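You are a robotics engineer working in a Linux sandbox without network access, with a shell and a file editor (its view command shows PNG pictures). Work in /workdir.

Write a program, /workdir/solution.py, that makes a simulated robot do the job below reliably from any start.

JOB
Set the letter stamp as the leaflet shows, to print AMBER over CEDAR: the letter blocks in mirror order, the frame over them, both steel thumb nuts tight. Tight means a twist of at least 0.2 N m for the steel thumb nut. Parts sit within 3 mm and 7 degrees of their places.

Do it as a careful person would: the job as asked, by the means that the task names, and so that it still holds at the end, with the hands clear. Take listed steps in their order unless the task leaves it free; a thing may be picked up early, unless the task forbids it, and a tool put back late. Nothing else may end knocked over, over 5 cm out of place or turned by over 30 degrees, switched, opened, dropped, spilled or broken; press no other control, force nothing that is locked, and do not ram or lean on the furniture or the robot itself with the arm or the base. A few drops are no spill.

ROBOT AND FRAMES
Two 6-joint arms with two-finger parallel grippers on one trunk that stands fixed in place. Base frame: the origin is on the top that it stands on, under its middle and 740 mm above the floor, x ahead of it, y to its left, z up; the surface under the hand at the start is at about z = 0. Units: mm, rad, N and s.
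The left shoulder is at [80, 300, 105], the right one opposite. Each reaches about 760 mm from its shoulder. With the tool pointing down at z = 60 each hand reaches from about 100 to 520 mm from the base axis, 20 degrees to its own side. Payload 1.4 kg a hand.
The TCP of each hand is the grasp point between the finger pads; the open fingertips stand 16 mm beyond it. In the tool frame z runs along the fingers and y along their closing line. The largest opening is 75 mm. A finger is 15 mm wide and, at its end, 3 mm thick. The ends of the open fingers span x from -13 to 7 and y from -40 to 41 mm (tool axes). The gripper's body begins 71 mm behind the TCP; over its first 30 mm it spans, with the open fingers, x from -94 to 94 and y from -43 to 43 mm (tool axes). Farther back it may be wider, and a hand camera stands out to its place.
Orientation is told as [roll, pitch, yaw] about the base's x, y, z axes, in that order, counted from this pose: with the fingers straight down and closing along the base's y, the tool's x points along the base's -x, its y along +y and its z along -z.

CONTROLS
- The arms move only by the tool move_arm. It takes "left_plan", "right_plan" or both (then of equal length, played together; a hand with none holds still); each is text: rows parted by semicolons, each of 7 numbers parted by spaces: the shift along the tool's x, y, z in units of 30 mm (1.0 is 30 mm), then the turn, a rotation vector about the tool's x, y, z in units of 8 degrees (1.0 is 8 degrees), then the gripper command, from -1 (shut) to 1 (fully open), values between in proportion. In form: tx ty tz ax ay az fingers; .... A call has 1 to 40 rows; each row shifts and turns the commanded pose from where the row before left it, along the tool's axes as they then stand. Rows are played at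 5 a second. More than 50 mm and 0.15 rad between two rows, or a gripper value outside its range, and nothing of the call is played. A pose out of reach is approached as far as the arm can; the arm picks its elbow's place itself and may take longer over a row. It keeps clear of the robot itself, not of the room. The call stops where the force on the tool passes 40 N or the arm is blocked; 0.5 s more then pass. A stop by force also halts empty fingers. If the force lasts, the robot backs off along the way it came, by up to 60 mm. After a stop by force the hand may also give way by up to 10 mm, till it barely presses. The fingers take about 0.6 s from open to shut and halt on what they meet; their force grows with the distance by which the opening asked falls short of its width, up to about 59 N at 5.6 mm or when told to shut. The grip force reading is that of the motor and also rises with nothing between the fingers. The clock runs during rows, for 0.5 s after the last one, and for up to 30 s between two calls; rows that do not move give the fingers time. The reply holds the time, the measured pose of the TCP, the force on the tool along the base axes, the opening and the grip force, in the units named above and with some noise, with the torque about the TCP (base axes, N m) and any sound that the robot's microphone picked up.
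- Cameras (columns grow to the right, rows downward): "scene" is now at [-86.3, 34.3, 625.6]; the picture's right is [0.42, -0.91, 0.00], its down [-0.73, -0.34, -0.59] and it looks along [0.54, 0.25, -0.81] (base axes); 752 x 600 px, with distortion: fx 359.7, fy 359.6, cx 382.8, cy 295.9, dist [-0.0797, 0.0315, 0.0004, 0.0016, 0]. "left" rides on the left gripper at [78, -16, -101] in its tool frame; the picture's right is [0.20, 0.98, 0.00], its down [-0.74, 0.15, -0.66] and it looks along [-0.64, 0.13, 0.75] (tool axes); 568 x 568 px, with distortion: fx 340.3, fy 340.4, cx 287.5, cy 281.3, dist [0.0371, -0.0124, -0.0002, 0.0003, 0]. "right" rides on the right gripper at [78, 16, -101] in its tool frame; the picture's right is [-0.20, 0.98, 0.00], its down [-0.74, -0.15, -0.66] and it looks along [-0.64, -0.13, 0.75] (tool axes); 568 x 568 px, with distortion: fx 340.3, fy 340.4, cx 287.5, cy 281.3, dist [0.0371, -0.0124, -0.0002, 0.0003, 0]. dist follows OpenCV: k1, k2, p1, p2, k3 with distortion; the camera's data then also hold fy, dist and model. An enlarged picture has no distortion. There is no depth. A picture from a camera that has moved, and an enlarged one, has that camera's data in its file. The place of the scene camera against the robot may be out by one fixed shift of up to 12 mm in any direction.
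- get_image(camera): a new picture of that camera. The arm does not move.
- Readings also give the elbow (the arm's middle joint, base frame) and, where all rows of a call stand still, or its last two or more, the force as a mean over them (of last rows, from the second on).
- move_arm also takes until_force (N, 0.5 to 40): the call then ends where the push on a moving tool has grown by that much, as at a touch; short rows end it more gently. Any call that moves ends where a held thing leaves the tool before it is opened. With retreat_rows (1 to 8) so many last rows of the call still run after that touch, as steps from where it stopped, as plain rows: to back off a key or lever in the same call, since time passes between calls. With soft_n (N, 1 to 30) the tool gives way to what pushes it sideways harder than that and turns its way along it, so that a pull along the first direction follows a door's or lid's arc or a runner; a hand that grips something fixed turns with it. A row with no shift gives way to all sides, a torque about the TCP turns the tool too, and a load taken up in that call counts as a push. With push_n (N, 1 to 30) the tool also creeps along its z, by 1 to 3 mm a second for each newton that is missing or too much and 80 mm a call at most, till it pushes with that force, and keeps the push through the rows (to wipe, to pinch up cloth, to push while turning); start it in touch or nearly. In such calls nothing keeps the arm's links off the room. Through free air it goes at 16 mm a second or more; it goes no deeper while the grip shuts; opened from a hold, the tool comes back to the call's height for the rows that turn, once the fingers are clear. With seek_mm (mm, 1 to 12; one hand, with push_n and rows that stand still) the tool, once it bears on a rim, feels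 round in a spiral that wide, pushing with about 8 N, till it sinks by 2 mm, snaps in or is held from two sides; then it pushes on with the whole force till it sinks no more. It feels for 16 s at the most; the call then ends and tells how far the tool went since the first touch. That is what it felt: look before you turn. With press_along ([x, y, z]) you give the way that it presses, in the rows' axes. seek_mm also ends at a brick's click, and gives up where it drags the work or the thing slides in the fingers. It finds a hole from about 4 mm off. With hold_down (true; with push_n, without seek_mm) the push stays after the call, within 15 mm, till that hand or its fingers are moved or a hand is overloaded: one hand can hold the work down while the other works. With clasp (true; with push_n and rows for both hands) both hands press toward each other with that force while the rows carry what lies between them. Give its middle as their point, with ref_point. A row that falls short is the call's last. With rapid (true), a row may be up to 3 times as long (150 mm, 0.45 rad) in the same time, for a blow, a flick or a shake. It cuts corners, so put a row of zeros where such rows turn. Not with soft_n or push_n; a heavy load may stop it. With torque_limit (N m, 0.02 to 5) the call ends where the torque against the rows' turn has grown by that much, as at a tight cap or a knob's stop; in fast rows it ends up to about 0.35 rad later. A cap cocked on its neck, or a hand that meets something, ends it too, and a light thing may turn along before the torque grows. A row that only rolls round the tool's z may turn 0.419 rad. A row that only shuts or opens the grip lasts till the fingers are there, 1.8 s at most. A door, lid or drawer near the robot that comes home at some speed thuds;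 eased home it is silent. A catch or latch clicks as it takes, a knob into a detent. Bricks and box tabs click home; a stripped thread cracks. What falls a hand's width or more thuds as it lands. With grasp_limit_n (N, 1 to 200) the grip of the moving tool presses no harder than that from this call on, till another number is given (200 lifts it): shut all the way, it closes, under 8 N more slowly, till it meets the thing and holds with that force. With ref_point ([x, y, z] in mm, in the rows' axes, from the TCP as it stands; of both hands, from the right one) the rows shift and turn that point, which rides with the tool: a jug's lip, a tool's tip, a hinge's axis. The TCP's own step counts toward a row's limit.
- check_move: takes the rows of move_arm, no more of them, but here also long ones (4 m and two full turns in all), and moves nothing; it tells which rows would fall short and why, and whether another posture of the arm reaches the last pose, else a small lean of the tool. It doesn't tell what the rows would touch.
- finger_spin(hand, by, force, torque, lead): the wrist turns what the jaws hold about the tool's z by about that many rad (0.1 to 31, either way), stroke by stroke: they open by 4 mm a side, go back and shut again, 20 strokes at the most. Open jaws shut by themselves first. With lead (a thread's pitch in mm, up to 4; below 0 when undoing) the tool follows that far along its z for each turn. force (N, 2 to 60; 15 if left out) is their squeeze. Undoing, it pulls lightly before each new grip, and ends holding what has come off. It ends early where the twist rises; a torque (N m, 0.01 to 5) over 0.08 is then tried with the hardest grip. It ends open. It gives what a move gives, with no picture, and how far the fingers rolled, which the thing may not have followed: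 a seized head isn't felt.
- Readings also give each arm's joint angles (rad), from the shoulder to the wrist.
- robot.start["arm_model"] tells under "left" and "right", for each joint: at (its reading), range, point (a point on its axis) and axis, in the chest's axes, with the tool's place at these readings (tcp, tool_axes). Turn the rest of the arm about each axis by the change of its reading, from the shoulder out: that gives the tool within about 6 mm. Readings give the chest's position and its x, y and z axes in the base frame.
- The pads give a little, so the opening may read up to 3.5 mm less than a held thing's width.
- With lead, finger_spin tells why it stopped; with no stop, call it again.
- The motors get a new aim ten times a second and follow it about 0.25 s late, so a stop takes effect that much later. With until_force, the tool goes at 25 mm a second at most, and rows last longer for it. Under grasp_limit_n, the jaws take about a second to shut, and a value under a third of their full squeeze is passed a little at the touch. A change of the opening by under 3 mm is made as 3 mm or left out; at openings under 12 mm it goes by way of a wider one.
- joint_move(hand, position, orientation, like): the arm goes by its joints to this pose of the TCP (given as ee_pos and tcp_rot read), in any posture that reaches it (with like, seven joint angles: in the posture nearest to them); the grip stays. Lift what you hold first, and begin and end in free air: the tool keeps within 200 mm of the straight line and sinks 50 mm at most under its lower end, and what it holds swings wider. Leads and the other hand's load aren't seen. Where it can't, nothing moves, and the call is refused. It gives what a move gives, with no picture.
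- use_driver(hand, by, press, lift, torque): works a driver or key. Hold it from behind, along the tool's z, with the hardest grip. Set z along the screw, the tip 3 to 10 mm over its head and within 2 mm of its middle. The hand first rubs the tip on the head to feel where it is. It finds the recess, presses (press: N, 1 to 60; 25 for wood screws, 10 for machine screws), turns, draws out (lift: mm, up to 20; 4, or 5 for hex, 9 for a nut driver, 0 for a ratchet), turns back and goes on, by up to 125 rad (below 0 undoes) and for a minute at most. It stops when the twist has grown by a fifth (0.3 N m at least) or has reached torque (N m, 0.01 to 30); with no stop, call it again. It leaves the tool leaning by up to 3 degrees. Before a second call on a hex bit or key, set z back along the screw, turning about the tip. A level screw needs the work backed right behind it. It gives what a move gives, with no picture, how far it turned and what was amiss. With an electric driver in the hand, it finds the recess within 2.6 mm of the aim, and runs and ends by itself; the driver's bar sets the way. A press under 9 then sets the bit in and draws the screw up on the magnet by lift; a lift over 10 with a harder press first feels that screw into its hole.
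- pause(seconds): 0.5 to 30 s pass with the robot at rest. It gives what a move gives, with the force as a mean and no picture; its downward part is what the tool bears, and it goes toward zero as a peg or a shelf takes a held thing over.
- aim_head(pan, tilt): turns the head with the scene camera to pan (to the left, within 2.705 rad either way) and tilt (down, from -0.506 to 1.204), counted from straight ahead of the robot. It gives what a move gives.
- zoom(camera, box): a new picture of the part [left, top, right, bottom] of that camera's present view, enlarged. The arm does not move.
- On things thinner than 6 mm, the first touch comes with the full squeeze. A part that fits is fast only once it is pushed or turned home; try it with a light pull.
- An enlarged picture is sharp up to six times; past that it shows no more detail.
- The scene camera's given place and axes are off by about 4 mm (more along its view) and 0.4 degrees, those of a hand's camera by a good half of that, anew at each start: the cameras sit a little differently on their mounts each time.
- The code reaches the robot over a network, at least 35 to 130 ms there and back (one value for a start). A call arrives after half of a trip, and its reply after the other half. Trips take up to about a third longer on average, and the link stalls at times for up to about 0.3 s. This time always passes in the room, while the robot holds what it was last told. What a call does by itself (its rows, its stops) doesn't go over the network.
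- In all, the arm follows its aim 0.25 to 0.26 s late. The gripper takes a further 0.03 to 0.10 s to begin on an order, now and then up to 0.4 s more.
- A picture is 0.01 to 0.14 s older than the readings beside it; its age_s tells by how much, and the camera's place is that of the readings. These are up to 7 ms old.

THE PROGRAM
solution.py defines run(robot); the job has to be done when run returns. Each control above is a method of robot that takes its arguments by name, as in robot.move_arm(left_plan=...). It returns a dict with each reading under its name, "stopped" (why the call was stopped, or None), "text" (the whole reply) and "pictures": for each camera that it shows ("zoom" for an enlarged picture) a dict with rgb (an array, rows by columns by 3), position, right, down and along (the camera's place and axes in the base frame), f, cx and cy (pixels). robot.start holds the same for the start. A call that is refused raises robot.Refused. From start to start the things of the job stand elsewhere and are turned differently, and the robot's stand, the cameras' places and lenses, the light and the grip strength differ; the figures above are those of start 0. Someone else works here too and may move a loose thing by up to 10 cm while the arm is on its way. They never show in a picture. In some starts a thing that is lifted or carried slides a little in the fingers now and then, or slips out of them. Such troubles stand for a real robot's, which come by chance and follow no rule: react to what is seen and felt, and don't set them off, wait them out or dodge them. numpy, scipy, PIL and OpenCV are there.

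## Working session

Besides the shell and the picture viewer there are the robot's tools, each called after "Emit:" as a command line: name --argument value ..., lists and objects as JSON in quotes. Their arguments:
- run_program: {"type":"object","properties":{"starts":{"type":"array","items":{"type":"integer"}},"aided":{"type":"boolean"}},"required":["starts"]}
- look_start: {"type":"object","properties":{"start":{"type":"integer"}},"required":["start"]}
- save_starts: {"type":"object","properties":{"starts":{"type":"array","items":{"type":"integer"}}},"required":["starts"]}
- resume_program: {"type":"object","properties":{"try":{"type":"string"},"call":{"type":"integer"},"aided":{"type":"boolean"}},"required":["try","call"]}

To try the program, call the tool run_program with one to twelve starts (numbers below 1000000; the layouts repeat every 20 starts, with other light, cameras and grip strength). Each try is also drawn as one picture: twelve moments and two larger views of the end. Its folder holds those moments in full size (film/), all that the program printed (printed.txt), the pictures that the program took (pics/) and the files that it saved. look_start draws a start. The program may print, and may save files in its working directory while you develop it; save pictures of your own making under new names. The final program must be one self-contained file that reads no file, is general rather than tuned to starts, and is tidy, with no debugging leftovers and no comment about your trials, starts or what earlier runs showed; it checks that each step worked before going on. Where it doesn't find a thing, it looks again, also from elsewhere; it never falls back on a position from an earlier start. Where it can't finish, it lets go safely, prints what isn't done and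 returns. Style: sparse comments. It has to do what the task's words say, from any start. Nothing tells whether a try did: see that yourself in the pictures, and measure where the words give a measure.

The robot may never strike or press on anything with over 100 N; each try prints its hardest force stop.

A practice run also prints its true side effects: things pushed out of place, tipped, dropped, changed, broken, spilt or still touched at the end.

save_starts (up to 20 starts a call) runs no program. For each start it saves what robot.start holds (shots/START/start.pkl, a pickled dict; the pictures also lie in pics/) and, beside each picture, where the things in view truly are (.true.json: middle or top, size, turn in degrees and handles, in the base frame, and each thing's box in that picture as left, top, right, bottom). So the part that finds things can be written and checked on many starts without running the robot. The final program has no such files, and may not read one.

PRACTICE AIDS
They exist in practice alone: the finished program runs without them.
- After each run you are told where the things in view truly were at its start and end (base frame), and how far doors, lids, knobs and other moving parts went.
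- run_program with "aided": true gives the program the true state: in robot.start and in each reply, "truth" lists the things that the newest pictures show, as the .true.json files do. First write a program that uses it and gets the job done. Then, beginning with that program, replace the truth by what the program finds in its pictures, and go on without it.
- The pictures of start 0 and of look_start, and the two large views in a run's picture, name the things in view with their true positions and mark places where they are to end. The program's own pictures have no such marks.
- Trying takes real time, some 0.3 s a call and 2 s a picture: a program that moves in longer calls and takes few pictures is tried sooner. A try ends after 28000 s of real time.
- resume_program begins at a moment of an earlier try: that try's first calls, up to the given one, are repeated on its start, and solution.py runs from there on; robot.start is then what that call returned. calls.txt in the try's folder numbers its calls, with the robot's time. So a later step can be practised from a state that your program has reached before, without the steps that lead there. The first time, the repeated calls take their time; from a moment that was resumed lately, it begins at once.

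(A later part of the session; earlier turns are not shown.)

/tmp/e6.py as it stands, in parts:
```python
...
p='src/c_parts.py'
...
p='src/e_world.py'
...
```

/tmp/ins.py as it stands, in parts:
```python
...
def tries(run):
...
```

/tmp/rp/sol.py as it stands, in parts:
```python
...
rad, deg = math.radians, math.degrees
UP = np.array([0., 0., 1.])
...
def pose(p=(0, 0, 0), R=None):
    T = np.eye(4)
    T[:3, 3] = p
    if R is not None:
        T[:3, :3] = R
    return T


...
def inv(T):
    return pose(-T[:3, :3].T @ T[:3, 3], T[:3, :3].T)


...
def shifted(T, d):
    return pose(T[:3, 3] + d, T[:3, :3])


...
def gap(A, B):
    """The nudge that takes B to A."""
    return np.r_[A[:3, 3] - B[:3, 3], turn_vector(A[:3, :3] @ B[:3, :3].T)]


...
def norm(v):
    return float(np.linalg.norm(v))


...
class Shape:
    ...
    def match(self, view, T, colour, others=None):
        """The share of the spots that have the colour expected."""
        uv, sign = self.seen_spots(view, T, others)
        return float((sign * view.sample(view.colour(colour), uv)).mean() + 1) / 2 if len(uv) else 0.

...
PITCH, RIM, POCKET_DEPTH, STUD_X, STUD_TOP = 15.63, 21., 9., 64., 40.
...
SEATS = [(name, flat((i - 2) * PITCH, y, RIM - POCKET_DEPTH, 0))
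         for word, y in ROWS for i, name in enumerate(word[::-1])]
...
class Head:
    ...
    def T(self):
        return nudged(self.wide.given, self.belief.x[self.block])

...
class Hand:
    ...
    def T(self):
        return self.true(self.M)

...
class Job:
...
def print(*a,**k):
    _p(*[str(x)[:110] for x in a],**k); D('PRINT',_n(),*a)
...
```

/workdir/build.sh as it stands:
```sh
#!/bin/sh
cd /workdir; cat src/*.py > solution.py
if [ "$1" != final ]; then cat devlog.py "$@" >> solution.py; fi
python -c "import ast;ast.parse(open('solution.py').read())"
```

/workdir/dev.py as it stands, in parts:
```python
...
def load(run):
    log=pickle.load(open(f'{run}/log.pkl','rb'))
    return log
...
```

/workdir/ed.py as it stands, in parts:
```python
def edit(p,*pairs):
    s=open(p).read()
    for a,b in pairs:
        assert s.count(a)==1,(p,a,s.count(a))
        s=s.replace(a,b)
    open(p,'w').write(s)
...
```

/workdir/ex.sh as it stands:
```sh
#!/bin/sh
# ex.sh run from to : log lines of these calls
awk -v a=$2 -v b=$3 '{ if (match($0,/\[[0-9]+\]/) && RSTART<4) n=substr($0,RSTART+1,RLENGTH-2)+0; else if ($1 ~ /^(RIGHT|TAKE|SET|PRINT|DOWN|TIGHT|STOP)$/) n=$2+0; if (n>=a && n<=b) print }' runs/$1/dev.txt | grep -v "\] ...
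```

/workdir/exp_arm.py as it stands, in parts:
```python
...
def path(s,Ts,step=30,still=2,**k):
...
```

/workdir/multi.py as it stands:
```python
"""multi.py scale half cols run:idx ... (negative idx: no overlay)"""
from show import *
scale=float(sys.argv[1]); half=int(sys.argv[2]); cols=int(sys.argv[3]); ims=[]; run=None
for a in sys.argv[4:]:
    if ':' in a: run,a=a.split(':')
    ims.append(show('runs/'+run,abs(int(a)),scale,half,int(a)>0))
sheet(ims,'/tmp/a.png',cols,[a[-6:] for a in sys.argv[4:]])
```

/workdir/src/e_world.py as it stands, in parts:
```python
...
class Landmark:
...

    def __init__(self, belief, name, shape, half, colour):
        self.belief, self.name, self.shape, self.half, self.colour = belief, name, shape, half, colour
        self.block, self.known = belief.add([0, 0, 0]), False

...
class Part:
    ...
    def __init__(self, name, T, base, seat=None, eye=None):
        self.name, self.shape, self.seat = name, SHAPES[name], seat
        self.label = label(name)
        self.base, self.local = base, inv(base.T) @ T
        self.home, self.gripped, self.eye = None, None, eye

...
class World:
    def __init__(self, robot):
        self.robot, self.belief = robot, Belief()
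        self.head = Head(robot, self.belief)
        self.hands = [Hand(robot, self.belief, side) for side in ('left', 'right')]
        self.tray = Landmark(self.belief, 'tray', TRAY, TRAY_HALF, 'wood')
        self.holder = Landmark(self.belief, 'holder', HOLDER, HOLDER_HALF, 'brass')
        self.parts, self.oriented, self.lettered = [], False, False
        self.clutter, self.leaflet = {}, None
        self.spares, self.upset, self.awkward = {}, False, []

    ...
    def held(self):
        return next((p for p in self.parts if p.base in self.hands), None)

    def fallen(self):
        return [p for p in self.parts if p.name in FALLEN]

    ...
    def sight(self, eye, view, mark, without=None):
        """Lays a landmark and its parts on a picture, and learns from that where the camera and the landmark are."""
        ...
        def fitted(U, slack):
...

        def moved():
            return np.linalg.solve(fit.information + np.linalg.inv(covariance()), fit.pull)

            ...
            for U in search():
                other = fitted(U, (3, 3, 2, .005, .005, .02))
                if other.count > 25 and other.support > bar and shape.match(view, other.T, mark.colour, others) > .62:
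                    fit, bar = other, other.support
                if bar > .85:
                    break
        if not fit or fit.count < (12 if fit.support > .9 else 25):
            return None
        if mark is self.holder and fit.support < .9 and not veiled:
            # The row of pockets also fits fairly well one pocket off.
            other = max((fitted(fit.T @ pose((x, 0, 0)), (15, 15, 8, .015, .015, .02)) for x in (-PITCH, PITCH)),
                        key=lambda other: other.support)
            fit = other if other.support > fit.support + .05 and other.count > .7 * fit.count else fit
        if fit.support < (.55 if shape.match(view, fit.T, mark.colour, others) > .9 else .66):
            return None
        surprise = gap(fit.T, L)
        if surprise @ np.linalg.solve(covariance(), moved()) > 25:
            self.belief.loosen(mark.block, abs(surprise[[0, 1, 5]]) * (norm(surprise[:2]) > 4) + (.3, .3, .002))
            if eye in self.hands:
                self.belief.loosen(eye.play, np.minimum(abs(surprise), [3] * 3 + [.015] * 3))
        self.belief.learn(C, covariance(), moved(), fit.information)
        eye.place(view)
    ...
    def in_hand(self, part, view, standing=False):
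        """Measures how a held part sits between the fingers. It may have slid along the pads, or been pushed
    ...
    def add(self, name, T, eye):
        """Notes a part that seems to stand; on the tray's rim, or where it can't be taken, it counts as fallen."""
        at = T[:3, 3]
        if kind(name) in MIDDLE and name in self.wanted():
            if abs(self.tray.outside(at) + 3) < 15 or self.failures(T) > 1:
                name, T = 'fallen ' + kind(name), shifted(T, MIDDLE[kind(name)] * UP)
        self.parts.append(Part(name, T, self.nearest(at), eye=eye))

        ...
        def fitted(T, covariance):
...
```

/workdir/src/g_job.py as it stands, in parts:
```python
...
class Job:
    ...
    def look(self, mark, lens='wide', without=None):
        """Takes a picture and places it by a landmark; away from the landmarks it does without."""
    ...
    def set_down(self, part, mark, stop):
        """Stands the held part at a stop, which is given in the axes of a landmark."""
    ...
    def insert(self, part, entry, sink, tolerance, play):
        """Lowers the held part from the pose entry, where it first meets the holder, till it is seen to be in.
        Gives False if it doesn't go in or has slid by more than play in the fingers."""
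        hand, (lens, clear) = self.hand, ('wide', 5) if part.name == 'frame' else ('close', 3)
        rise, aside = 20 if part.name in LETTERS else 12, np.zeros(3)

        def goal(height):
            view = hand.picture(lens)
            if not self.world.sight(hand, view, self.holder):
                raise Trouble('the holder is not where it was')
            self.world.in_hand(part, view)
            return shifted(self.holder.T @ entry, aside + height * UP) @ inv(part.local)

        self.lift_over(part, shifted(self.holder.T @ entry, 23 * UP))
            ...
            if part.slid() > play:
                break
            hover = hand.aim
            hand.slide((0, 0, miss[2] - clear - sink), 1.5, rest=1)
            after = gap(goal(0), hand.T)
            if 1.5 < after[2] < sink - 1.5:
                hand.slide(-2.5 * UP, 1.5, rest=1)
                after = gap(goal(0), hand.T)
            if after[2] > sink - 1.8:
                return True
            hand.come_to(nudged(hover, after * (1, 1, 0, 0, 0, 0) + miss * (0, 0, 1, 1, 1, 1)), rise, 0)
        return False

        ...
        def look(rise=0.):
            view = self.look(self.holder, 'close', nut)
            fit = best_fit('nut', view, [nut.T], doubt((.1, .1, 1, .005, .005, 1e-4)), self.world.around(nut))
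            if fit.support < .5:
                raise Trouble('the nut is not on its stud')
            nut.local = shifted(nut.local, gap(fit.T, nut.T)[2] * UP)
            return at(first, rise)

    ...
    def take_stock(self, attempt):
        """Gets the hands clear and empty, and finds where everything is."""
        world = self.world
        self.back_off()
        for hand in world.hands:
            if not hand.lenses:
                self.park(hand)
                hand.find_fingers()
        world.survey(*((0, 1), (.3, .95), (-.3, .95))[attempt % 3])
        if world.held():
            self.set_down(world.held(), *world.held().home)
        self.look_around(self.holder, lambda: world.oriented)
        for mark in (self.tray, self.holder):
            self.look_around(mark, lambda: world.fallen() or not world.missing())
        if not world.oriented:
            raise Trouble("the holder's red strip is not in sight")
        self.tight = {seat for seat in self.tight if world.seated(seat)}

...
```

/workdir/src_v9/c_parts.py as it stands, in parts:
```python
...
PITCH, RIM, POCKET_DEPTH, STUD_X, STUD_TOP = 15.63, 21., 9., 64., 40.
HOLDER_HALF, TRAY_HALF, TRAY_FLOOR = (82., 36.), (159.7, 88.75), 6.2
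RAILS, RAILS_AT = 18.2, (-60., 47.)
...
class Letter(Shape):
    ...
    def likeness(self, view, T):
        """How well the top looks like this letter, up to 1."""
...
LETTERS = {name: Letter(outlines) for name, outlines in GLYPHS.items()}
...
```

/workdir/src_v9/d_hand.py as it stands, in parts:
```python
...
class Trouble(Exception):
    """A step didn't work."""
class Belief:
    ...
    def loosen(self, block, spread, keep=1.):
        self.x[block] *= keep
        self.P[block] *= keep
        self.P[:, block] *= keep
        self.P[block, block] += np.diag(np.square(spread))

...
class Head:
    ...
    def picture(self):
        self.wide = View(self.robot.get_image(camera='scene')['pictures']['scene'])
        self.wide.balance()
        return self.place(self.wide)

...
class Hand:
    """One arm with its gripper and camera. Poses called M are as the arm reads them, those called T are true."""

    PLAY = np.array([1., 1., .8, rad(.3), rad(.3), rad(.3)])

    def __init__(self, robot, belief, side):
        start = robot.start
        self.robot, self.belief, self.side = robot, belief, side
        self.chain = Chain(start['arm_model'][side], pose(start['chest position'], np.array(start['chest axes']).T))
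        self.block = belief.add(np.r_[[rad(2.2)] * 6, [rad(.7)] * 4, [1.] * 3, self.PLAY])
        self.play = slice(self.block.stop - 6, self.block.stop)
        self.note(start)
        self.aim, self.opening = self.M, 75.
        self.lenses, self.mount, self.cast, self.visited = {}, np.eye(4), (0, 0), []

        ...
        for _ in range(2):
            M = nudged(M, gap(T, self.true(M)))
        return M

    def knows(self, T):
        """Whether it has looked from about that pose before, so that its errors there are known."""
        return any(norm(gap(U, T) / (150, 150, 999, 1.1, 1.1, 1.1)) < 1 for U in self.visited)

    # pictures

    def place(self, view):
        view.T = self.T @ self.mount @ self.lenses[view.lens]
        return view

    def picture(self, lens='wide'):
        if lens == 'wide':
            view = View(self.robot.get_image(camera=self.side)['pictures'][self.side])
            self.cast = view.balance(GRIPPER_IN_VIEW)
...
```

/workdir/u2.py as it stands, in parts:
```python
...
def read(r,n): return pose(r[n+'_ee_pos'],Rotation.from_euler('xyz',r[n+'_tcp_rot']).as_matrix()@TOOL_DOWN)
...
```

```bash
cd /workdir && cat > /tmp/ins2.py <<'EOF'
exec(open('/tmp/ins.py').read().split("if __name__=='__main__':\n  for")[0])
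run='runs/'+sys.argv[1]; name=sys.argv[2]; side=sys.argv[5]
log=pickle.load(open(run+'/log.pkl','rb'))
for f in pickle.load(open(run+'/fits.pkl','rb')):
    if int(sys.argv[3])<=f[0]<=int(sys.argv[4]):
        H=dict(f[4])['holder']; T=f[5]
        P=min((U for a,U in f[4] if a==name),key=lambda U:norm(U[:3,3]-T[:3,3])); loc=inv(H)@P
        seat=min((S for a,S in SEATS if a==name),key=lambda S:norm((S-loc)[:2,3]))
        r=log[f[0]-1][2]
        print(f[0],gap(loc,shifted(seat,POCKET_DEPTH*UP))*(1,1,1,57.3,57.3,57.3),(inv(T)@P)[:3,3],r.get(side+'_wrist_force'),r.get(side+'_torque'),r.get(side+'_ee_pos'))
EOF
./py /tmp/ins2.py 048_start73 R 436 462 right; ./py /tmp/ins2.py 048_start59 R 292 318 left;  ./py /tmp/ins2.py 048_start75 R 184 204 right
```

```text
436 [-1.4  0.9  2.3  0.   0.   0.1] [-2.  -0.1 26. ] [-1.1, 0.5, 0.2] [0.02, -0.04, -0.01] [263.3, -0.3, 56.0]
438 [ 0.   0.7  3.3 -0.2 -0.3  0.1] [-1.9 -0.1 25.9] [-1.5, -1.8, -0.2] [-0.02, -0.04, -0.04] [263.6, 1.1, 56.9]
440 [-0.2  0.3 -3.4 -0.3 -0.3  0.2] [-1.9 -0.1 25.9] [-0.2, 1.3, 7.9] [0.02, 0.01, -0.03] [263.5, 1.3, 49.7]
442 [-0.2  0.2 -3.8 -0.3 -0.5  0.2] [-1.9 -0.1 25.8] [0.0, 2.5, 11.5] [0.07, 0.08, -0.06] [263.7, 1.2, 48.9]
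444 [ 0.9 -0.2  2.6  0.  -0.1 -0.3] [-1.9 -0.  25.8] [0.0, 0.2, 0.1] [-0.02, -0.02, 0.0] [264.4, 2.3, 56.2]
446 [-0.5  0.2  1.8  0.3 -0.   0.1] [-1.8 -0.  25.7] [-0.8, -0.2, 1.7] [-0.01, -0.02, -0.03] [264.3, 0.8, 55.1]
448 [-0.3 -0.1 -3.1  0.4  0.   0.1] [-1.8 -0.  25.7] [-1.0, -1.4, 4.0] [0.04, -0.02, 0.01] [264.5, 1.4, 49.7]
450 [-0.3 -0.1 -3.3  0.3 -0.2  0.1] [-1.8 -0.  25.6] [0.9, 2.5, 10.9] [0.05, 0.15, -0.04] [263.9, 1.5, 49.4]
452 [ 1.  -0.1  4.9 -0.  -0.3  0.2] [-1.8 -0.  25.6] [-0.4, 0.5, 2.2] [-0.02, 0.0, -0.05] [264.3, 2.6, 58.0]
454 [-1.3  0.6  0.9 -0.   0.1  0. ] [-1.8 -0.  25.5] [-1.9, -1.3, 0.1] [0.01, -0.02, -0.07] [263.9, 0.4, 53.9]
456 [-0.9  0.   4.5 -0.   0.3 -0. ] [-1.7 -0.  25.5] [-0.4, -0.7, 1.0] [-0.03, 0.01, -0.03] [264.2, 0.6, 57.5]
458 [-0.4 -0.  -3.   0.   0.2 -0. ] [-1.7 -0.  25.5] [0.3, 2.9, 12.7] [0.05, 0.17, -0.04] [263.7, 1.8, 49.4]
460 [-0.5 -0.1 -3.2 -0.1 -0.1 -0.1] [-1.7 -0.  25.4] [0.8, 2.5, 14.8] [0.1, 0.2, -0.05] [264.0, 1.3, 48.9]
462 [-0.6  0.9  2.3 -0.1 -0.3 -0. ] [-1.7  0.  25.4] [-0.9, 0.5, 1.6] [-0.01, -0.03, -0.09] [263.3, 1.3, 55.2]
293 [ 0.7  0.7  2.2  0.1 -0.3  0.1] [ 5.   0.  28.1] [-0.3, -0.8, 1.2] [0.03, -0.02, 0.03] [67.5, 94.9, 58.2]
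295 [ 0.2 -0.2 -3.6 -0.1 -0.1  0. ] [ 5.   0.  28.1] [-0.1, -0.7, 8.1] [0.14, -0.11, 0.09] [67.0, 94.4, 52.3]
297 [ 0.2 -0.2 -3.9 -0.2  0.   0.2] [ 5.   0.1 28. ] [0.6, 0.5, 18.4] [0.43, -0.23, -0.01] [66.8, 94.6, 51.4]
299 [ 1.6  1.8  3.1  0.3  0.1 -0.1] [ 5.   0.1 28. ] [-0.9, 0.7, 0.1] [0.02, -0.03, 0.01] [67.9, 96.4, 58.9]
301 [-1.3 -1.7  4.1 -0.2  0.1 -0. ] [ 5.  0. 28.] [-0.5, -0.3, 1.8] [0.04, -0.04, 0.02] [66.7, 92.3, 60.1]
303 [ 0.1  1.1  2.3  0.  -0.1  0. ] [ 5.  0. 28.] [0.3, -1.0, 0.2] [0.0, 0.01, 0.03] [66.4, 95.2, 58.2]
305 [ 0.9  0.1  3.5  0.  -0.1  0.1] [ 5. -0. 28.] [-0.1, 0.8, 1.1] [0.02, -0.02, 0.02] [68.0, 94.7, 59.3]
307 [ 0.2 -0.2 -3.8  0.1  0.1  0.1] [ 5.  0. 28.] [0.3, 0.3, 12.9] [0.22, -0.18, 0.07] [67.2, 94.4, 51.8]
309 [ 0.2 -0.2 -3.9  0.   0.1  0.2] [ 5.   0.1 28. ] [0.4, 1.0, 20.3] [0.51, -0.28, 0.0] [67.0, 94.9, 50.7]
311 [ 0.3  0.5  3.  -0.2 -0.1 -0.3] [ 5.1  0.1 28. ] [-0.1, -0.5, 0.5] [0.03, 0.0, 0.03] [67.1, 94.8, 58.5]
313 [ 1.2  0.1  3.4  0.2 -0.1  0.3] [ 5.1 -0.  28. ] [0.4, 0.3, 1.5] [0.04, -0.02, 0.01] [68.2, 94.7, 59.3]
315 [ 0.4 -0.1 -3.4  0.3  0.   0.2] [ 5.1 -0.  28. ] [-0.4, 0.3, 14.7] [0.39, -0.16, 0.01] [68.0, 94.3, 52.0]
317 [ 0.1 -0.2 -3.5 -0.1  0.3  0.3] [ 5.1 -0.  28. ] [0.1, 0.7, 19.9] [0.52, -0.25, -0.01] [67.4, 95.7, 50.4]
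184 [ 0.7 -0.6  3.2 -0.2 -0.4  0. ] [-6.4 -0.5 26.7] [0.4, -0.1, 0.8] [-0.01, -0.03, -0.01] [147.1, -46.5, 56.0]
186 [-0.1 -0.1 -1.9 -0.3 -0.7  0. ] [-6.5 -0.5 26.6] [-0.5, 2.8, 14.4] [0.11, -0.09, 0.03] [147.1, -48.0, 50.1]
188 [-0.3 -0.2 -1.9 -0.4 -1.1  0. ] [-6.5 -0.5 26.5] [-1.2, 3.0, 21.4] [0.06, 0.07, -0.01] [147.1, -48.3, 49.7]
190 [-0.4  0.2  2.6  0.1 -0.1  0.1] [-6.3 -0.5 26.4] [0.4, -0.2, 0.0] [-0.01, -0.03, -0.02] [146.9, -47.5, 55.1]
192 [-0.2  0.1 -1.6  0.1 -0.2  0.1] [-6.4 -0.5 26.4] [-1.4, 2.3, 13.1] [0.07, -0.08, -0.01] [146.8, -47.2, 50.3]
194 [-0.2  0.  -1.8 -0.2 -0.4  0.2] [-6.4 -0.4 26.3] [-1.2, 2.9, 20.0] [0.14, -0.1, 0.03] [146.7, -47.5, 49.8]
196 [0.7 0.5 3.5 0.1 0.  0.1] [-6.2 -0.5 26.3] [-0.3, 0.2, 0.7] [-0.01, 0.01, -0.01] [146.5, -46.2, 55.9]
198 [-1.2 -1.   3.4 -0.2  0.2 -0.1] [-6.2 -0.4 26.2] [-0.5, 0.5, 1.2] [0.01, -0.02, 0.01] [148.2, -47.7, 55.8]
200 [-1.   0.5  1.8  0.1 -0.2  0. ] [-6.1 -0.5 26.1] [-1.0, -1.9, -0.9] [-0.03, -0.02, -0.03] [146.8, -47.9, 54.3]
202 [-1.  -0.1 -1.6 -0.1 -0.5  0. ] [-6.1 -0.4 26.1] [-0.5, 1.3, 14.1] [0.1, -0.08, 0.0] [147.3, -47.9, 50.4]
204 [-1.1 -0.2 -1.6 -0.4 -0.6  0.2] [-6.1 -0.4 26. ] [-1.0, 2.5, 19.2] [0.13, -0.02, -0.02] [147.1, -48.1, 50.0]
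```

```bash
cd /workdir && cat > /tmp/ins3.py <<'EOF'
exec(open('/tmp/ins.py').read().split("if __name__=='__main__':\n  for")[0])
import glob,os
tot=0; Z=[]; G=[]
for run in sorted(glob.glob('runs/03[5-9]_*')+glob.glob('runs/04*')):
    if not os.path.exists(run+'/fits.pkl'): continue
    F={f[0]:f for f in pickle.load(open(run+'/fits.pkl','rb'))}
    log=pickle.load(open(run+'/log.pkl','rb'))
    line=[]
    for n,name,a,b,sx,lean,x,f in tries(run):
        tot+=1
        z=b[2]
        if -4.5<z<-1.5 and n+3 in F:
            f=F[n+3]; H=dict(f[4])['holder']; T=f[5]
            P=min((U for a,U in f[4] if a==name),key=lambda U:norm(U[:3,3]-T[:3,3])); z=(inv(H)@P)[2,3]-RIM
            if z>-4.2 and z<0: line.append('%d%s x%.1f z%.1f'%(n,name,b[0],z))
        Z.append(z)
    if line: print(run[5:],' | '.join(line))
print(tot,np.histogram(Z,[-12,-4.2,-3.5,-3,-2.5,-2,-1.5,-1,0,1,5]))
EOF
./py /tmp/ins3.py
```

```text
038_start35 302E x-0.1 z-3.4 | 308E x-0.3 z-3.3 | 314E x-2.1 z-2.4
040_start46 226C x-0.2 z-2.2
041_start28 555D x-0.6 z-4.1 | 565D x-0.7 z-3.6 | 573D x-1.0 z-4.0 | 583D x-1.0 z-3.6
048_start59 294R x0.2 z-3.9 | 306R x0.2 z-3.9 | 314R x0.4 z-3.5 | 324R x0.4 z-3.5 | 332R x0.3 z-3.2
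048_start73 439R x-0.2 z-3.8 | 447R x-0.3 z-3.3 | 457R x-0.4 z-3.2
048_start75 185R x-0.1 z-1.9 | 191R x-0.2 z-1.8 | 201R x-1.0 z-1.6
330 (array([266,   8,   6,   0,   2,   3,   5,  23,  12,   5]), array([-12. ,  -4.2,  -3.5,  -3. ,  -2.5,  -2. ,  -1.5,  -1. ,   0. ,   1. ,   5. ]))
```

```bash
cd /workdir && cp -r src src_v10 && cat > /tmp/e2.py <<'EOF'
from ed import edit
edit('src/g_job.py',
("""            view = hand.picture(lens)
            if not self.world.sight(hand, view, self.holder):
                raise Trouble('the holder is not where it was')
            self.world.in_hand(part, view)
""", """            self.world.in_hand(part, self.look(self.holder, lens))
"""),
("""        rise, aside = 20 if part.name in LETTERS else 12, np.zeros(3)
""", """        (rise, enough), aside = (20, 3) if part.name in LETTERS else (12, sink - 1.8), np.zeros(3)
"""),
("if after[2] > sink - 1.8:", "if after[2] > enough:"),
('''        """Gets the hands clear and empty, and finds where everything is."""''',
 '''        """Gets the hands clear and empty, and finds where everything is. Where the job makes no headway,
        the hands find their bearings anew."""'''),
("""            self.set_down(world.held(), *world.held().home)
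""", """            self.set_down(world.held(), *world.held().home)
        for hand in world.hands if attempt and attempt % 2 == 0 and not world.fallen() else ():
            hand.forget()
"""))
edit('src/d_hand.py',
("""    PLAY = np.array([1., 1., .8, rad(.3), rad(.3), rad(.3)])
""", """    PLAY = np.array([1., 1., .8, rad(.3), rad(.3), rad(.3)])
    ERRORS = np.r_[[rad(2.2)] * 6, [rad(.7)] * 4, [1.] * 3, PLAY]
"""),
("belief.add(np.r_[[rad(2.2)] * 6, [rad(.7)] * 4, [1.] * 3, self.PLAY])", "belief.add(self.ERRORS)"),
("""    # pictures
""", """    def forget(self):
        self.belief.loosen(self.block, self.ERRORS, 0.)
        self.visited = []

    # pictures
"""))
edit('src/e_world.py',
("""        def moved():
""", """        def merit(fit):
            if mark is self.holder:
                return fit.support
            read = [p.shape.likeness(view, fit.T @ p.local) for p in members if p.name in LETTERS]
            colours = shape.match(view, fit.T, mark.colour, others)
            return fit.support + colours + sum(read) / max(8, np.count_nonzero(read))

        def moved():
"""),
("""        if mark is self.holder and fit.support < .9 and not veiled:
            # The row of pockets also fits fairly well one pocket off.
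            other = max((fitted(fit.T @ pose((x, 0, 0)), (15, 15, 8, .015, .015, .02)) for x in (-PITCH, PITCH)),
                        key=lambda other: other.support)
            fit = other if other.support > fit.support + .05 and other.count > .7 * fit.count else fit
""", """        if fit.support < .9 and not veiled and (mark is self.holder or max(spread[:2]) > 8):
            # A row of pockets or letters also fits fairly well one place off.
            other = max((fitted(fit.T @ pose((side * mark.pitch, 0, 0)), (15, 15, 8, .015, .015, .02))
                         for side in (-1, 1)), key=merit)
            fit = other if merit(other) > merit(fit) + .05 and other.count > .7 * fit.count else fit
"""),
("""    def __init__(self, belief, name, shape, half, colour):
        self.belief, self.name, self.shape, self.half, self.colour = belief, name, shape, half, colour
""", """    def __init__(self, belief, name, shape, half, colour, pitch):
        self.belief, self.name, self.shape, self.half = belief, name, shape, half
        self.colour, self.pitch = colour, pitch
"""),
("TRAY_HALF, 'wood')", "TRAY_HALF, 'wood', TRAY_PITCH)"),
("HOLDER_HALF, 'brass')", "HOLDER_HALF, 'brass', PITCH)"))
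edit('src/c_parts.py',
("HOLDER_HALF, TRAY_HALF, TRAY_FLOOR = (82., 36.), (159.7, 88.75), 6.2", "HOLDER_HALF, TRAY_HALF, TRAY_FLOOR, TRAY_PITCH = (82., 36.), (159.7, 88.75), 6.2, 42."))
EOF
PYTHONPATH=. ./py /tmp/e2.py && ./build.sh && ./py replay.py 048_start61 2>&1 | tail -3; grep "sight" /tmp/rp/dev.txt | sed 's/  */ /g' | head -6
```

```text
calls 21 pics 10
replay ends at 21: get_image
 [8] sight head tray (array([ 0.09, 3.66, -1.56, -0. , -0.27, -0.24]), 0.92, 196) 0.2
 [9] sight head holder (array([-2.91, -3.04, 8.08, 0.05, 0.34, -0.67]), 0.95, 362) 0.3
 [13] sight left holder (array([-0.25, 7.7 , 2.08, -1.36, 1.05, 1.83]), 0.96, 183) 0.4
 [16] sight right tray (array([ 7.7 , 22.13, 4.13, 2.32, -3.54, 0.8 ]), 0.78, 414) 6.2
 [19] sight right tray (array([-3.14, 0.23, -0.05, 0.11, -0.01, -0.17]), 0.86, 282) 0.2
```

```bash
cd /workdir && cat > x21.py <<'EOF'

class Enough(BaseException): pass
_call=Job.call; _DONE=[0,0]
def call(self,hand,T,mark):
    r=_call(self,hand,T,mark)
    if r and not _DONE[0]:
        _DONE[0]=1; self.world.belief.x[hand.block.start+10:hand.block.start+13]+=self.tray.T[:3,0]*42; print('WRONG LOCK',hand.side)
    return r
Job.call=call
_lv=Job.leave
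def leave(self,*a):
    _lv(self,*a); _DONE[1]+=1
    if _DONE[1]==2: raise Enough()
Job.leave=leave
_run2=run
def run(robot):
    try: _run2(robot)
    except Enough: print('enough')
EOF
./build.sh x21.py
```

```text
(no output)
```

Emit:
run_program --starts '[61,60]' --aided true

```text
start 61: the program ran to its end; ended at 720 s after 294 calls; force stops 0; side effects: none; picture: runs/049_start61/film.png
truly, at the start (base frame, mm): brass letter holder middle [199.0, -12.0, 21.0], turned 132.0 degrees; letter a middle [399.0, 49.0, 19.0], turned -87.0 degrees; letter a middle [401.0, 7.0, 19.0], turned -87.0 degrees; letter b middle [403.0, -35.0, 19.0], turned -87.0 degrees; letter c middle [406.0, -77.0, 19.0], turned -87.0 degrees; letter d middle [408.0, -118.0, 19.0], turned -87.0 degrees; letter e middle [410.0, -160.0, 19.0], turned -87.0 degrees; letter e middle [412.0, -202.0, 19.0], turned -87.0 degrees; letter m middle [359.0, -37.0, 19.0], turned -87.0 degrees; letter r middle [364.0, -121.0, 19.0], turned -87.0 degrees; letter r middle [366.0, -163.0, 19.0], turned -87.0 degrees; locking frame middle [460.0, -14.0, 21.0], turned -87.0 degrees; steel thumb nut middle [466.0, -132.0, 14.0], turned 93.0 degrees; steel thumb nut middle [469.0, -189.0, 14.0], turned 93.0 degrees; mould pipe middle [433.0, -325.0, 50.0], turned -90.0 degrees; long divider middle [398.0, 290.0, 29.0], turned -90.0 degrees
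truly, at the end (base frame, mm): brass letter holder middle [199.0, -12.0, 21.0], turned 132.0 degrees; letter a middle [399.0, 49.0, 19.0], turned -87.0 degrees; letter a middle [166.0, 0.0, 25.0], turned 132.0 degrees; letter b middle [403.0, -35.0, 19.0], turned -87.0 degrees; letter c middle [406.0, -76.0, 19.0], turned -87.0 degrees; letter m middle [176.0, -12.0, 25.0], turned 132.0 degrees; letter r middle [364.0, -121.0, 19.0], turned -87.0 degrees; letter r middle [366.0, -163.0, 19.0], turned -87.0 degrees; locking frame middle [460.0, -14.0, 21.0], turned -87.0 degrees; steel thumb nut middle [466.0, -132.0, 14.0], turned 93.0 degrees; letter p middle [286.0, 40.0, 13.0], turned -90.0 degrees; cross divider middle [262.0, 290.0, 29.0], turned -90.0 degrees; cross divider middle [228.0, 290.0, 29.0], turned -90.0 degrees; cross divider middle [296.0, 290.0, 29.0], turned -90.0 degrees; cross divider middle [330.0, 290.0, 29.0], turned -90.0 degrees; divider rack middle [313.0, 290.0, 10.0], turned -90.0 degrees
WRONG LOCK right
Looking again: the letter R is not where it was
Looking again: the tray is not where it was
Looking again: the letter R is not where it was
Looking again: the letter M is not where it was
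Looking again: the tray is not where it was
Looking again: the tray is not where it was
Looking again: the tray is not where it was
Looking again: the tray is not where it was
Looking again: the letter M is not where it was
calls 295 pics 123
enough

start 60: the program ran to its end; ended at 204 s after 98 calls; force stops 0; side effects: none; picture: runs/049_start60/film.png
truly, at the start (base frame, mm): brass letter holder middle [258.0, 111.0, 21.0], turned -88.0 degrees; letter a middle [396.0, 174.0, 19.0], turned -91.0 degrees; letter a middle [395.0, 132.0, 19.0], turned -91.0 degrees; letter b middle [395.0, 90.0, 19.0], turned -91.0 degrees; letter c middle [394.0, 48.0, 19.0], turned -91.0 degrees; letter d middle [393.0, 6.0, 19.0], turned -91.0 degrees; letter e middle [392.0, -36.0, 19.0], turned -91.0 degrees; letter e middle [391.0, -78.0, 19.0], turned -91.0 degrees; letter m middle [351.0, 91.0, 19.0], turned -91.0 degrees; letter r middle [349.0, 7.0, 19.0], turned -91.0 degrees; letter r middle [348.0, -35.0, 19.0], turned -91.0 degrees; locking frame middle [453.0, 107.0, 21.0], turned -91.0 degrees; steel thumb nut middle [451.0, -11.0, 14.0], turned 89.0 degrees; steel thumb nut middle [450.0, -69.0, 14.0], turned 89.0 degrees; mould pipe middle [433.0, -225.0, 50.0], turned -90.0 degrees; mould pipe middle [343.0, -225.0, 50.0], turned -90.0 degrees
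truly, at the end (base frame, mm): brass letter holder middle [258.0, 111.0, 21.0], turned -88.0 degrees; letter a middle [276.0, 80.0, 25.0], turned -88.0 degrees; letter a middle [395.0, 132.0, 19.0], turned -91.0 degrees; letter b middle [395.0, 90.0, 19.0], turned -91.0 degrees; letter c middle [394.0, 48.0, 19.0], turned -91.0 degrees; letter d middle [393.0, 6.0, 19.0], turned -91.0 degrees; letter e middle [392.0, -36.0, 19.0], turned -91.0 degrees; letter e middle [391.0, -78.0, 19.0], turned -91.0 degrees; letter m middle [276.0, 96.0, 25.0], turned -88.0 degrees; letter r middle [349.0, 7.0, 19.0], turned -91.0 degrees; letter r middle [348.0, -35.0, 19.0], turned -91.0 degrees; locking frame middle [453.0, 107.0, 21.0], turned -91.0 degrees; steel thumb nut middle [451.0, -11.0, 14.0], turned 89.0 degrees; steel thumb nut middle [450.0, -69.0, 14.0], turned 89.0 degrees; letter l middle [351.0, 133.0, 19.0], turned -91.0 degrees; letter p middle [350.0, 49.0, 19.0], turned -91.0 degrees
WRONG LOCK left
Looking again: the tray is not where it was
Looking again: the tray is not where it was
Looking again: the tray is not where it was
calls 99 pics 48
enough
```

```bash
cd /workdir && ./ex.sh 049_start61 14 240 135 | grep -v "gather\|in_hand\|find\|settled" | cut -c1-125 | head -120
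```

```text
 [16] sight right tray [8.67, 16.99, 6.8 , 1.43, -2.95, 0.5 ]), 0.85, 357) 1.9
PRINT 16 WRONG LOCK right
 [19] sight right tray [3.54, -0.2 , 0.99, -0.21, -0.29, -0.16]), 0.74, 351) 0.6
TAKE 19 R right lean 0
 [21] sight right tray [1.08, 1.5 , -0.06, -0.24, -0.31, 0.01]), 0.7, 273) 0.6
PRINT 21 Looking again: the letter R is not where it was
 [29] sight head tray [2.39, -0.44, -3.21, -0.09, -0.39, -0.12]), 0.94, 208) 0.2
 [30] sight head holder [-1.49, -0.26, 4.89, -0.22, 0.16, 0.03]), 0.92, 412) 0.2
 survey frame(451.0,-15.8,22.0,93) L(349.5,3.6,6.2,-88) A(394.0,5.6,6.2,-88) P(353.8,-80.8,6.2,-87) K(347.2,45.5,6.2,-87) C(3
 [34] sight right tray [1.25, 0.44, 0.35, -0.08, -0.24, 0.04]), 0.69, 386) 0.7
TAKE 34 R right lean 0
 [36] sight right tray None 0.6
PRINT 36 Looking again: the tray is not where it was
 [44] sight head tray [-1.37, -1.12, 2.23, -0.56, -0.05, -0.34]), 0.95, 211) 0.2
 [45] sight head holder [-1.4 , 1.56, 0.52, -0.07, 0.25, -0.02]), 0.93, 449) 0.2
 survey frame(453.1,-14.1,18.2,-87) A(391.2,49.2,6.2,-87) L(348.9,5.1,6.2,-87) C(397.2,-76.8,6.2,-87) P(352.9,-78.8,6.2,-87) 
 [49] sight right tray [2.68, -1.16, 0.68, 0.28, -0.12, 0.35]), 0.75, 393) 1.1
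TAKE 49 R right lean 0
 [51] sight right tray [-0.41, -0.16, -0.11, -0.06, -0.01, -0.02]), 0.73, 276) 0.7
PRINT 51 Looking again: the letter R is not where it was
 [59] sight head tray [-3.76, 0.35, 1.46, -0.03, -0.82, -0.07]), 0.99, 201) 0.2
 [60] sight head holder [-3.84, 0.09, -1.31, -0.12, 0.25, -0. ]), 0.94, 377) 0.2
 survey frame(449.9,-14.2,18.2,-87) L(346.3,5.0,6.2,-87) A(388.4,48.9,6.2,-88) A(390.4,6.9,6.2,-88) C(394.6,-76.8,6.2,-87) B(
RIGHT 62 fallen letter right cost 4.8 w 13 phi 5 pick [0.09 -0. -1. ] put [0. -0. -1.] at [280. 0. 13.46] tilt 5
 [65] sight right tray [6.6 , 0.95, 1.62, 0.03, -0.28, 0.11]), 0.73, 442) 1.3
 [67] sight right tray [0.37, 0.18, 0.59, -0.04, -0.08, 0.05]), 0.74, 434) 1.0
 [67] tumbled fallen letter 1.44 [355.31, -120.78, 19.06]), 0)
RIGHT 67 fallen letter right cost 1.8 w 13 phi 0 pick [0. 0. -1.] put [0. 0. -1.] at [280. 0. 12.65] tilt 0
TAKE 67 fallen letter right lean 0
 [70] sight right tray [0.29, -2.43, -0.6 , -0.19, -0.22, -0.23]), 0.78, 509) 0.6
 [72] sight right tray [-0.29, -0.52, -0.48, 0.23, -0.12, -0.04]), 0.82, 425) 0.6
 [74] sight right tray [-0.19, 0.56, 0.61, 0.11, -0.13, 0.05]), 0.83, 382) 0.5
 [76] sight right tray [0.11, -0.63, -0.36, -0.04, -0.07, -0.08]), 0.84, 409) 0.5
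 [78] grip 12.2 True
 [79] sight right tray [-0.81, 0.72, 0.07, 0.08, -0.11, 0.12]), 0.88, 313) 0.3
DOWN 80 fallen letter slid 0.0
 [82] touch 0.5
 [83] touch -0.8
 [84] touch 0.3
 [85] touch 0.9
 [86] touch 1.2
 [87] touch 1.1
 [88] touch 1.1
 [89] touch 3.3
 [90] touch 6.3
 [101] sight head tray [0.88, -0.35, -0.16, 0.02, -0.5 , -0.04]), 0.99, 209) 0.2
 [102] sight head holder [-0.72, -0.69, -0.54, -0.12, 0.4 , -0.01]), 0.94, 406) 0.2
 survey frame(450.5,-15.5,18.2,93) L(347.2,4.1,6.2,-88) C(395.1,-77.9,6.2,-87) A(391.2,6.0,6.2,-88) K(345.5,46.0,6.2,-88) A(3
 [106] sight left tray [1.52, -4.09, -0.22, -0.7 , -0.02, -0. ]), 0.91, 425) 0.2
TAKE 106 A left lean 0
 [108] sight left tray [-0.06, -0.26, -0.02, -0.03, 0.06, -0.1 ]), 0.92, 382) 0.2
 [110] grip 12.2 True
 [111] sight left tray [-0.62, -0.3 , -0.23, 0.05, 0.08, -0.05]), 0.92, 351) 0.1
DOWN 112 A slid 0.0
 [114] sight left tray [0.75, 0.44, -0.17, 0.16, -0.17, 0.07]), 0.91, 420) 0.1
 [117] sight left tray [0.01, -0.29, 0.54, -0.02, -0.06, -0. ]), 0.92, 409) 0.1
TAKE 120 A left lean 7
 [122] sight left tray [-0.05, -0.52, 0.15, -0.24, 0.04, 0. ]), 0.91, 420) 0.2
 [124] grip 14.0 True
 [125] sight left tray [-0.33, -0.18, -0.58, 0.04, -0. , -0.02]), 0.92, 364) 0.1
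 [129] sight left holder [0.46, 1.43, 0.03, 0.19, 0.18, 0.01]), 0.94, 163) 0.1
 [130] sight left holder [0.27, -0.11, -0.12, -0.15, 0.14, 0.04]), 0.95, 259) 0.1
 [132] sight left holder [0.01, -0.18, -0.17, -0.06, 0.12, 0.02]), 0.9, 220) 0.1
 [134] sight left holder [-0.26, -0.05, -0.13, -0.03, 0.09, 0. ]), 0.89, 228) 0.3
 [136] sight left holder [0.12, 0.21, 0.05, -0. , 0.05, 0.03]), 0.88, 227) 0.3
 try 137 [-0.9, -0.4, 0.9]
 [138] sight left holder [-0.07, 0.01, 0.1 , -0.01, -0.01, -0.05]), 0.85, 217) 0.4
 [141] sight left holder [-0.59, -0.84, 0.48, -0.07, 0.07, -0.12]), 0.92, 241) 0.1
SET 141 A
 [144] sight right tray [1.9 , 0.93, 0.58, 0.11, -0.03, -0.09]), 0.66, 356) 0.6
TAKE 144 M right lean 0
 [146] sight right tray [0.01, 0.5 , 0.03, 0.03, -0.06, -0.12]), 0.69, 270) 0.7
PRINT 146 Looking again: the letter M is not where it was
 [154] sight head tray [0.33, -0. , -0.25, 0. , -0.33, 0.01]), 0.99, 209) 0.2
 [155] sight head holder [-1.06, -0.26, -0. , -0.12, 0.45, 0.02]), 0.94, 414) 0.2
 survey A(157.1,1.5,12.0,131) frame(451.8,-15.6,18.2,-88) A(391.1,48.1,6.2,-88) L(348.8,4.6,6.2,-88) C(396.1,-77.6,6.2,-88) B
 [159] sight right tray None 0.7
PRINT 159 Looking again: the tray is not where it was
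 [167] sight head tray [0.42, 0.07, -0.67, 0.06, -0.18, 0.02]), 0.99, 211) 0.2
 [168] sight head holder [-0.52, -0.32, 0.55, -0.12, 0.59, 0.06]), 0.94, 459) 0.2
 survey A(157.4,1.3,12.0,131) frame(452.2,-15.7,18.2,-88) L(349.2,4.5,6.2,-88) K(347.6,46.5,6.2,-88) A(391.5,48.2,6.2,-88) C(
 [172] sight right tray [0.73, 0.47, -0.15, 0.35, -0.33, -0.03]), 0.67, 490) 1.0
TAKE 172 M right lean 0
 [174] sight right tray None 0.7
PRINT 174 Looking again: the tray is not where it was
 [182] sight head tray [-0.25, 0.24, 0.26, -0.06, -0.25, 0.01]), 0.99, 200) 0.2
 [183] sight head holder [-1.8 , 0.37, 0.38, -0.11, 0.38, 0.03]), 0.95, 385) 0.2
 survey A(156.3,1.7,12.0,131) frame(451.0,-15.4,18.2,92) C(395.2,-77.5,6.2,-87) A(390.3,48.3,6.2,-88) B(393.5,-35.5,6.2,-88) 
RIGHT 185 fallen letter left cost 5.0 w 15 phi -5 pick [-0.09 0. -1. ] put [-0. 0. -1.] at [280. -90. 13.16] tilt 5
 [188] sight right tray None 0.7
PRINT 188 Looking again: the tray is not where it was
 [196] sight head tray [0.72, -0.4 , -0.37, 0.03, -0.2 , -0.01]), 0.98, 209) 0.2
 [197] sight head holder [-0.31, -0.59, 0.6 , -0.12, 0.52, 0.02]), 0.93, 414) 0.2
 survey A(156.7,1.4,12.0,131) frame(451.3,-15.8,18.2,-88) A(390.6,48.0,6.2,-89) C(395.5,-77.9,6.2,-88) L(348.3,4.5,6.2,-88) B
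RIGHT 199 fallen letter left cost 5.7 w 15 phi -5 pick [-0.09 0. -1. ] put [-0. 0. -1.] at [160. -90. 13.16] tilt 5
 [201] sight right tray None 0.6
PRINT 201 Looking again: the tray is not where it was
 [209] sight head tray [0.4 , 0.1 , -0.63, 0.06, -0.13, 0.01]), 0.99, 211) 0.2
 [210] sight head holder [-0.44, -0.26, 0.73, -0.11, 0.6 , 0.07]), 0.93, 459) 0.2
 survey A(157.2,1.2,12.0,131) frame(451.9,-15.9,18.2,-88) L(348.9,4.3,6.2,-88) A(391.3,48.0,6.2,-88) K(347.4,46.3,6.2,-88) C(
RIGHT 212 fallen letter left cost 5.2 w 15 phi -5 pick [-0.09 0. -1. ] put [-0. 0. -1.] at [280. -90. 13.16] tilt 5
 [215] sight left tray [0.81, 0.16, -0.11, 0.19, 0.11, 0.06]), 0.87, 392) 0.2
 [217] sight left tray [0.22, -0.25, 0.82, -0.04, -0.09, 0.01]), 0.88, 382) 0.3
 [217] tumbled fallen letter 1.43 [350.9 , -37.66, 18.89]), 0)
RIGHT 217 fallen letter left cost 2.2 w 15 phi -5 pick [-0.09 0. -1. ] put [-0. 0. -1.] at [280. -90. 13.16] tilt 5
TAKE 217 fallen letter left lean 5
 [219] sight left tray [-0.54, -0.27, 0.84, -0.03, -0.01, 0.06]), 0.94, 301) 0.1
 [221] grip 14.0 True
 [222] sight left tray [-0.37, -0.15, -0.83, 0.02, 0.16, -0.05]), 0.94, 281) 0.1
DOWN 223 fallen letter slid 0.0
 [226] touch 0.5
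 [227] touch 0.4
 [228] touch -1.2
 [229] touch 0.5
 [230] touch 1.0
 [231] touch -0.6
 [232] touch 0.8
 [233] touch 0.9
 [234] touch -0.1
 [235] touch 0.1
```

```bash
cd /workdir && sed -n '/    def identify/,/    def taken/p' src/e_world.py; ./ex.sh 049_start61 56 62 150 | grep gather;  ./ex.sh 049_start61 180 186 150 | grep gather; grep -l "RIGHT" runs/0[34]*/dev.txt | tr '\n' ' '
```

```text
    def identify(self, guesses, view, part=None):
        """The name and pose that fit best among some guesses for one part, if any fits well."""
        best, others = (0., None), self.around(part)
        for rank, (name, T) in enumerate(guesses):
            covariance = doubt((2, 2, .05, 1e-4, 1e-4, 1e-4 if name == 'nut' else .1))
            level = flat(*T[:3, 3], yaw_of(T))
            fit = best_fit(name, view, list(self.rests(name, level, view.T[:3, 3])) or [level], covariance, others)
            fit = best_fit(name, view, [fit.T], covariance, others)
            if name == 'frame' and fit.support < .85:
                aslant = frame_aslant(view, T, fit.T, others)
                fit = aslant if aslant.support > fit.support + .05 else fit
            likeness, front = 1., 0.
            if name in LETTERS:
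                likeness, front = SHAPES[name].likeness(view, fit.T), SHAPES[name].front(view, fit.T, others)
            if name == 'nut':
                upended = [shifted(fit.T, z * UP) @ pose(R=turn((math.pi, 0, 0))) for z in (5.6, MIDDLE['nut'])]
                likeness = dark_end('fallen nut', view, shifted(fit.T, MIDDLE['nut'] * UP))
                likeness *= best_fit('fallen nut', view, upended, covariance, others).support < fit.support
            expected = part is not None and name == part.name and norm(gap(fit.T, part.T)[3:]) < .5
            if expected and fit.support > .86:
                likeness = max(likeness, .75)
            if fit.support > .74 and fit.count > (50 if name == 'frame' else 20) and likeness > .55:
                score = likeness + fit.support + .1 * expected + .15 * front
                best = max(best, (score, (name, fit.T)), key=lambda b: b[0])
            elif fit.support < .55 and name in LETTERS and rank == 0:
                break
        return best[1]

    def gather(self, view, middle, half):
        """Adds the loose parts that a picture shows within half mm of a place."""
        def at(z):
            return np.r_[middle[:2], z]

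        places = letter_guesses(view, at(30), half)
        if 'frame' in self.missing():
            places.insert(0, [('frame', T) for T in outline_guesses(FRAME, view, at(22), half, steps(1.57, .05), 3)])
        if 'nut' in self.missing():
            places += [[('nut', T)] for T in outline_guesses(NUT, view, at(20), half, (0,), 8)]
        for guesses in places:
            printed = self.before_leaflet(apply(guesses[0][1], (0, 0, 20))) < 12
            found = None if printed or self.taken(*guesses[0], 5) else self.identify(guesses, view)
            if found and not self.taken(*found, 9):
                self.add(*found, view.T[:3, 3])

    def add(self, name, T, eye):
        """Notes a part that seems to stand; on the tray's rim, or where it can't be taken, it counts as fallen."""
        at = T[:3, 3]
        if kind(name) in MIDDLE and name in self.wanted():
            if abs(self.tray.outside(at) + 3) < 15 or self.failures(T) > 1:
                name, T = 'fallen ' + kind(name), shifted(T, MIDDLE[kind(name)] * UP)
        self.parts.append(Part(name, T, self.nearest(at), eye=eye))

    def taken(self, name, T, within):
 [61] gather fLAACBKPM {'letter': 5, 'nut': 2}
 [62] gather fLAACBKPMTD?EREnn {}
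 [184] gather AfCABLK? {'letter': 5, 'nut': 2}
 [185] gather AfCABLK?TERDERnn {}
runs/030_start37/dev.txt runs/033_start37/dev.txt runs/035_start37/dev.txt runs/036_start20/dev.txt runs/037_start20/dev.txt runs/037_start21/dev.txt runs/037_start33/dev.txt runs/037_start36/dev.txt runs/041_start20/dev.txt runs/041_start25/dev.txt runs/041_start28/dev.txt runs/044_start25/dev.txt runs/045_start20/dev.txt runs/046_start20/dev.txt runs/047_start52/dev.txt runs/049_start61/dev.txt 
```

```bash
cd /workdir && ./py multi.py 1.0 0 2 049_start61:62 184 2>&1 | tail -3
```

```text
(no output)
```

View /tmp/a.png

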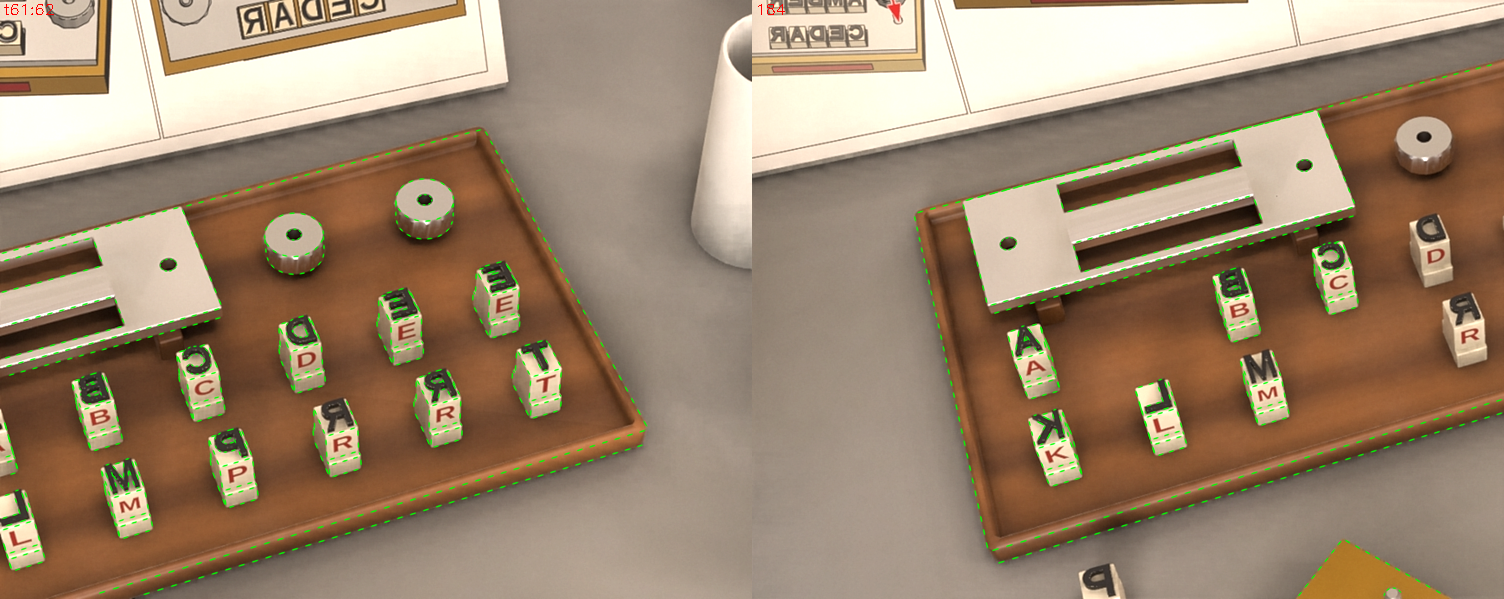

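```bash
cd /workdir && cat > /tmp/e3.py <<'EOF'
from ed import edit
edit('src/g_job.py',
("""        for hand in world.hands if attempt and attempt % 2 == 0 and not world.fallen() else ():
            hand.forget()
""", """        if attempt and attempt % (6 if world.upset else 2) == 0:
            for hand in world.hands:
                hand.forget()
"""))
EOF
PYTHONPATH=. ./py /tmp/e3.py && ./build.sh x21.py
```

```text
(no output)
```

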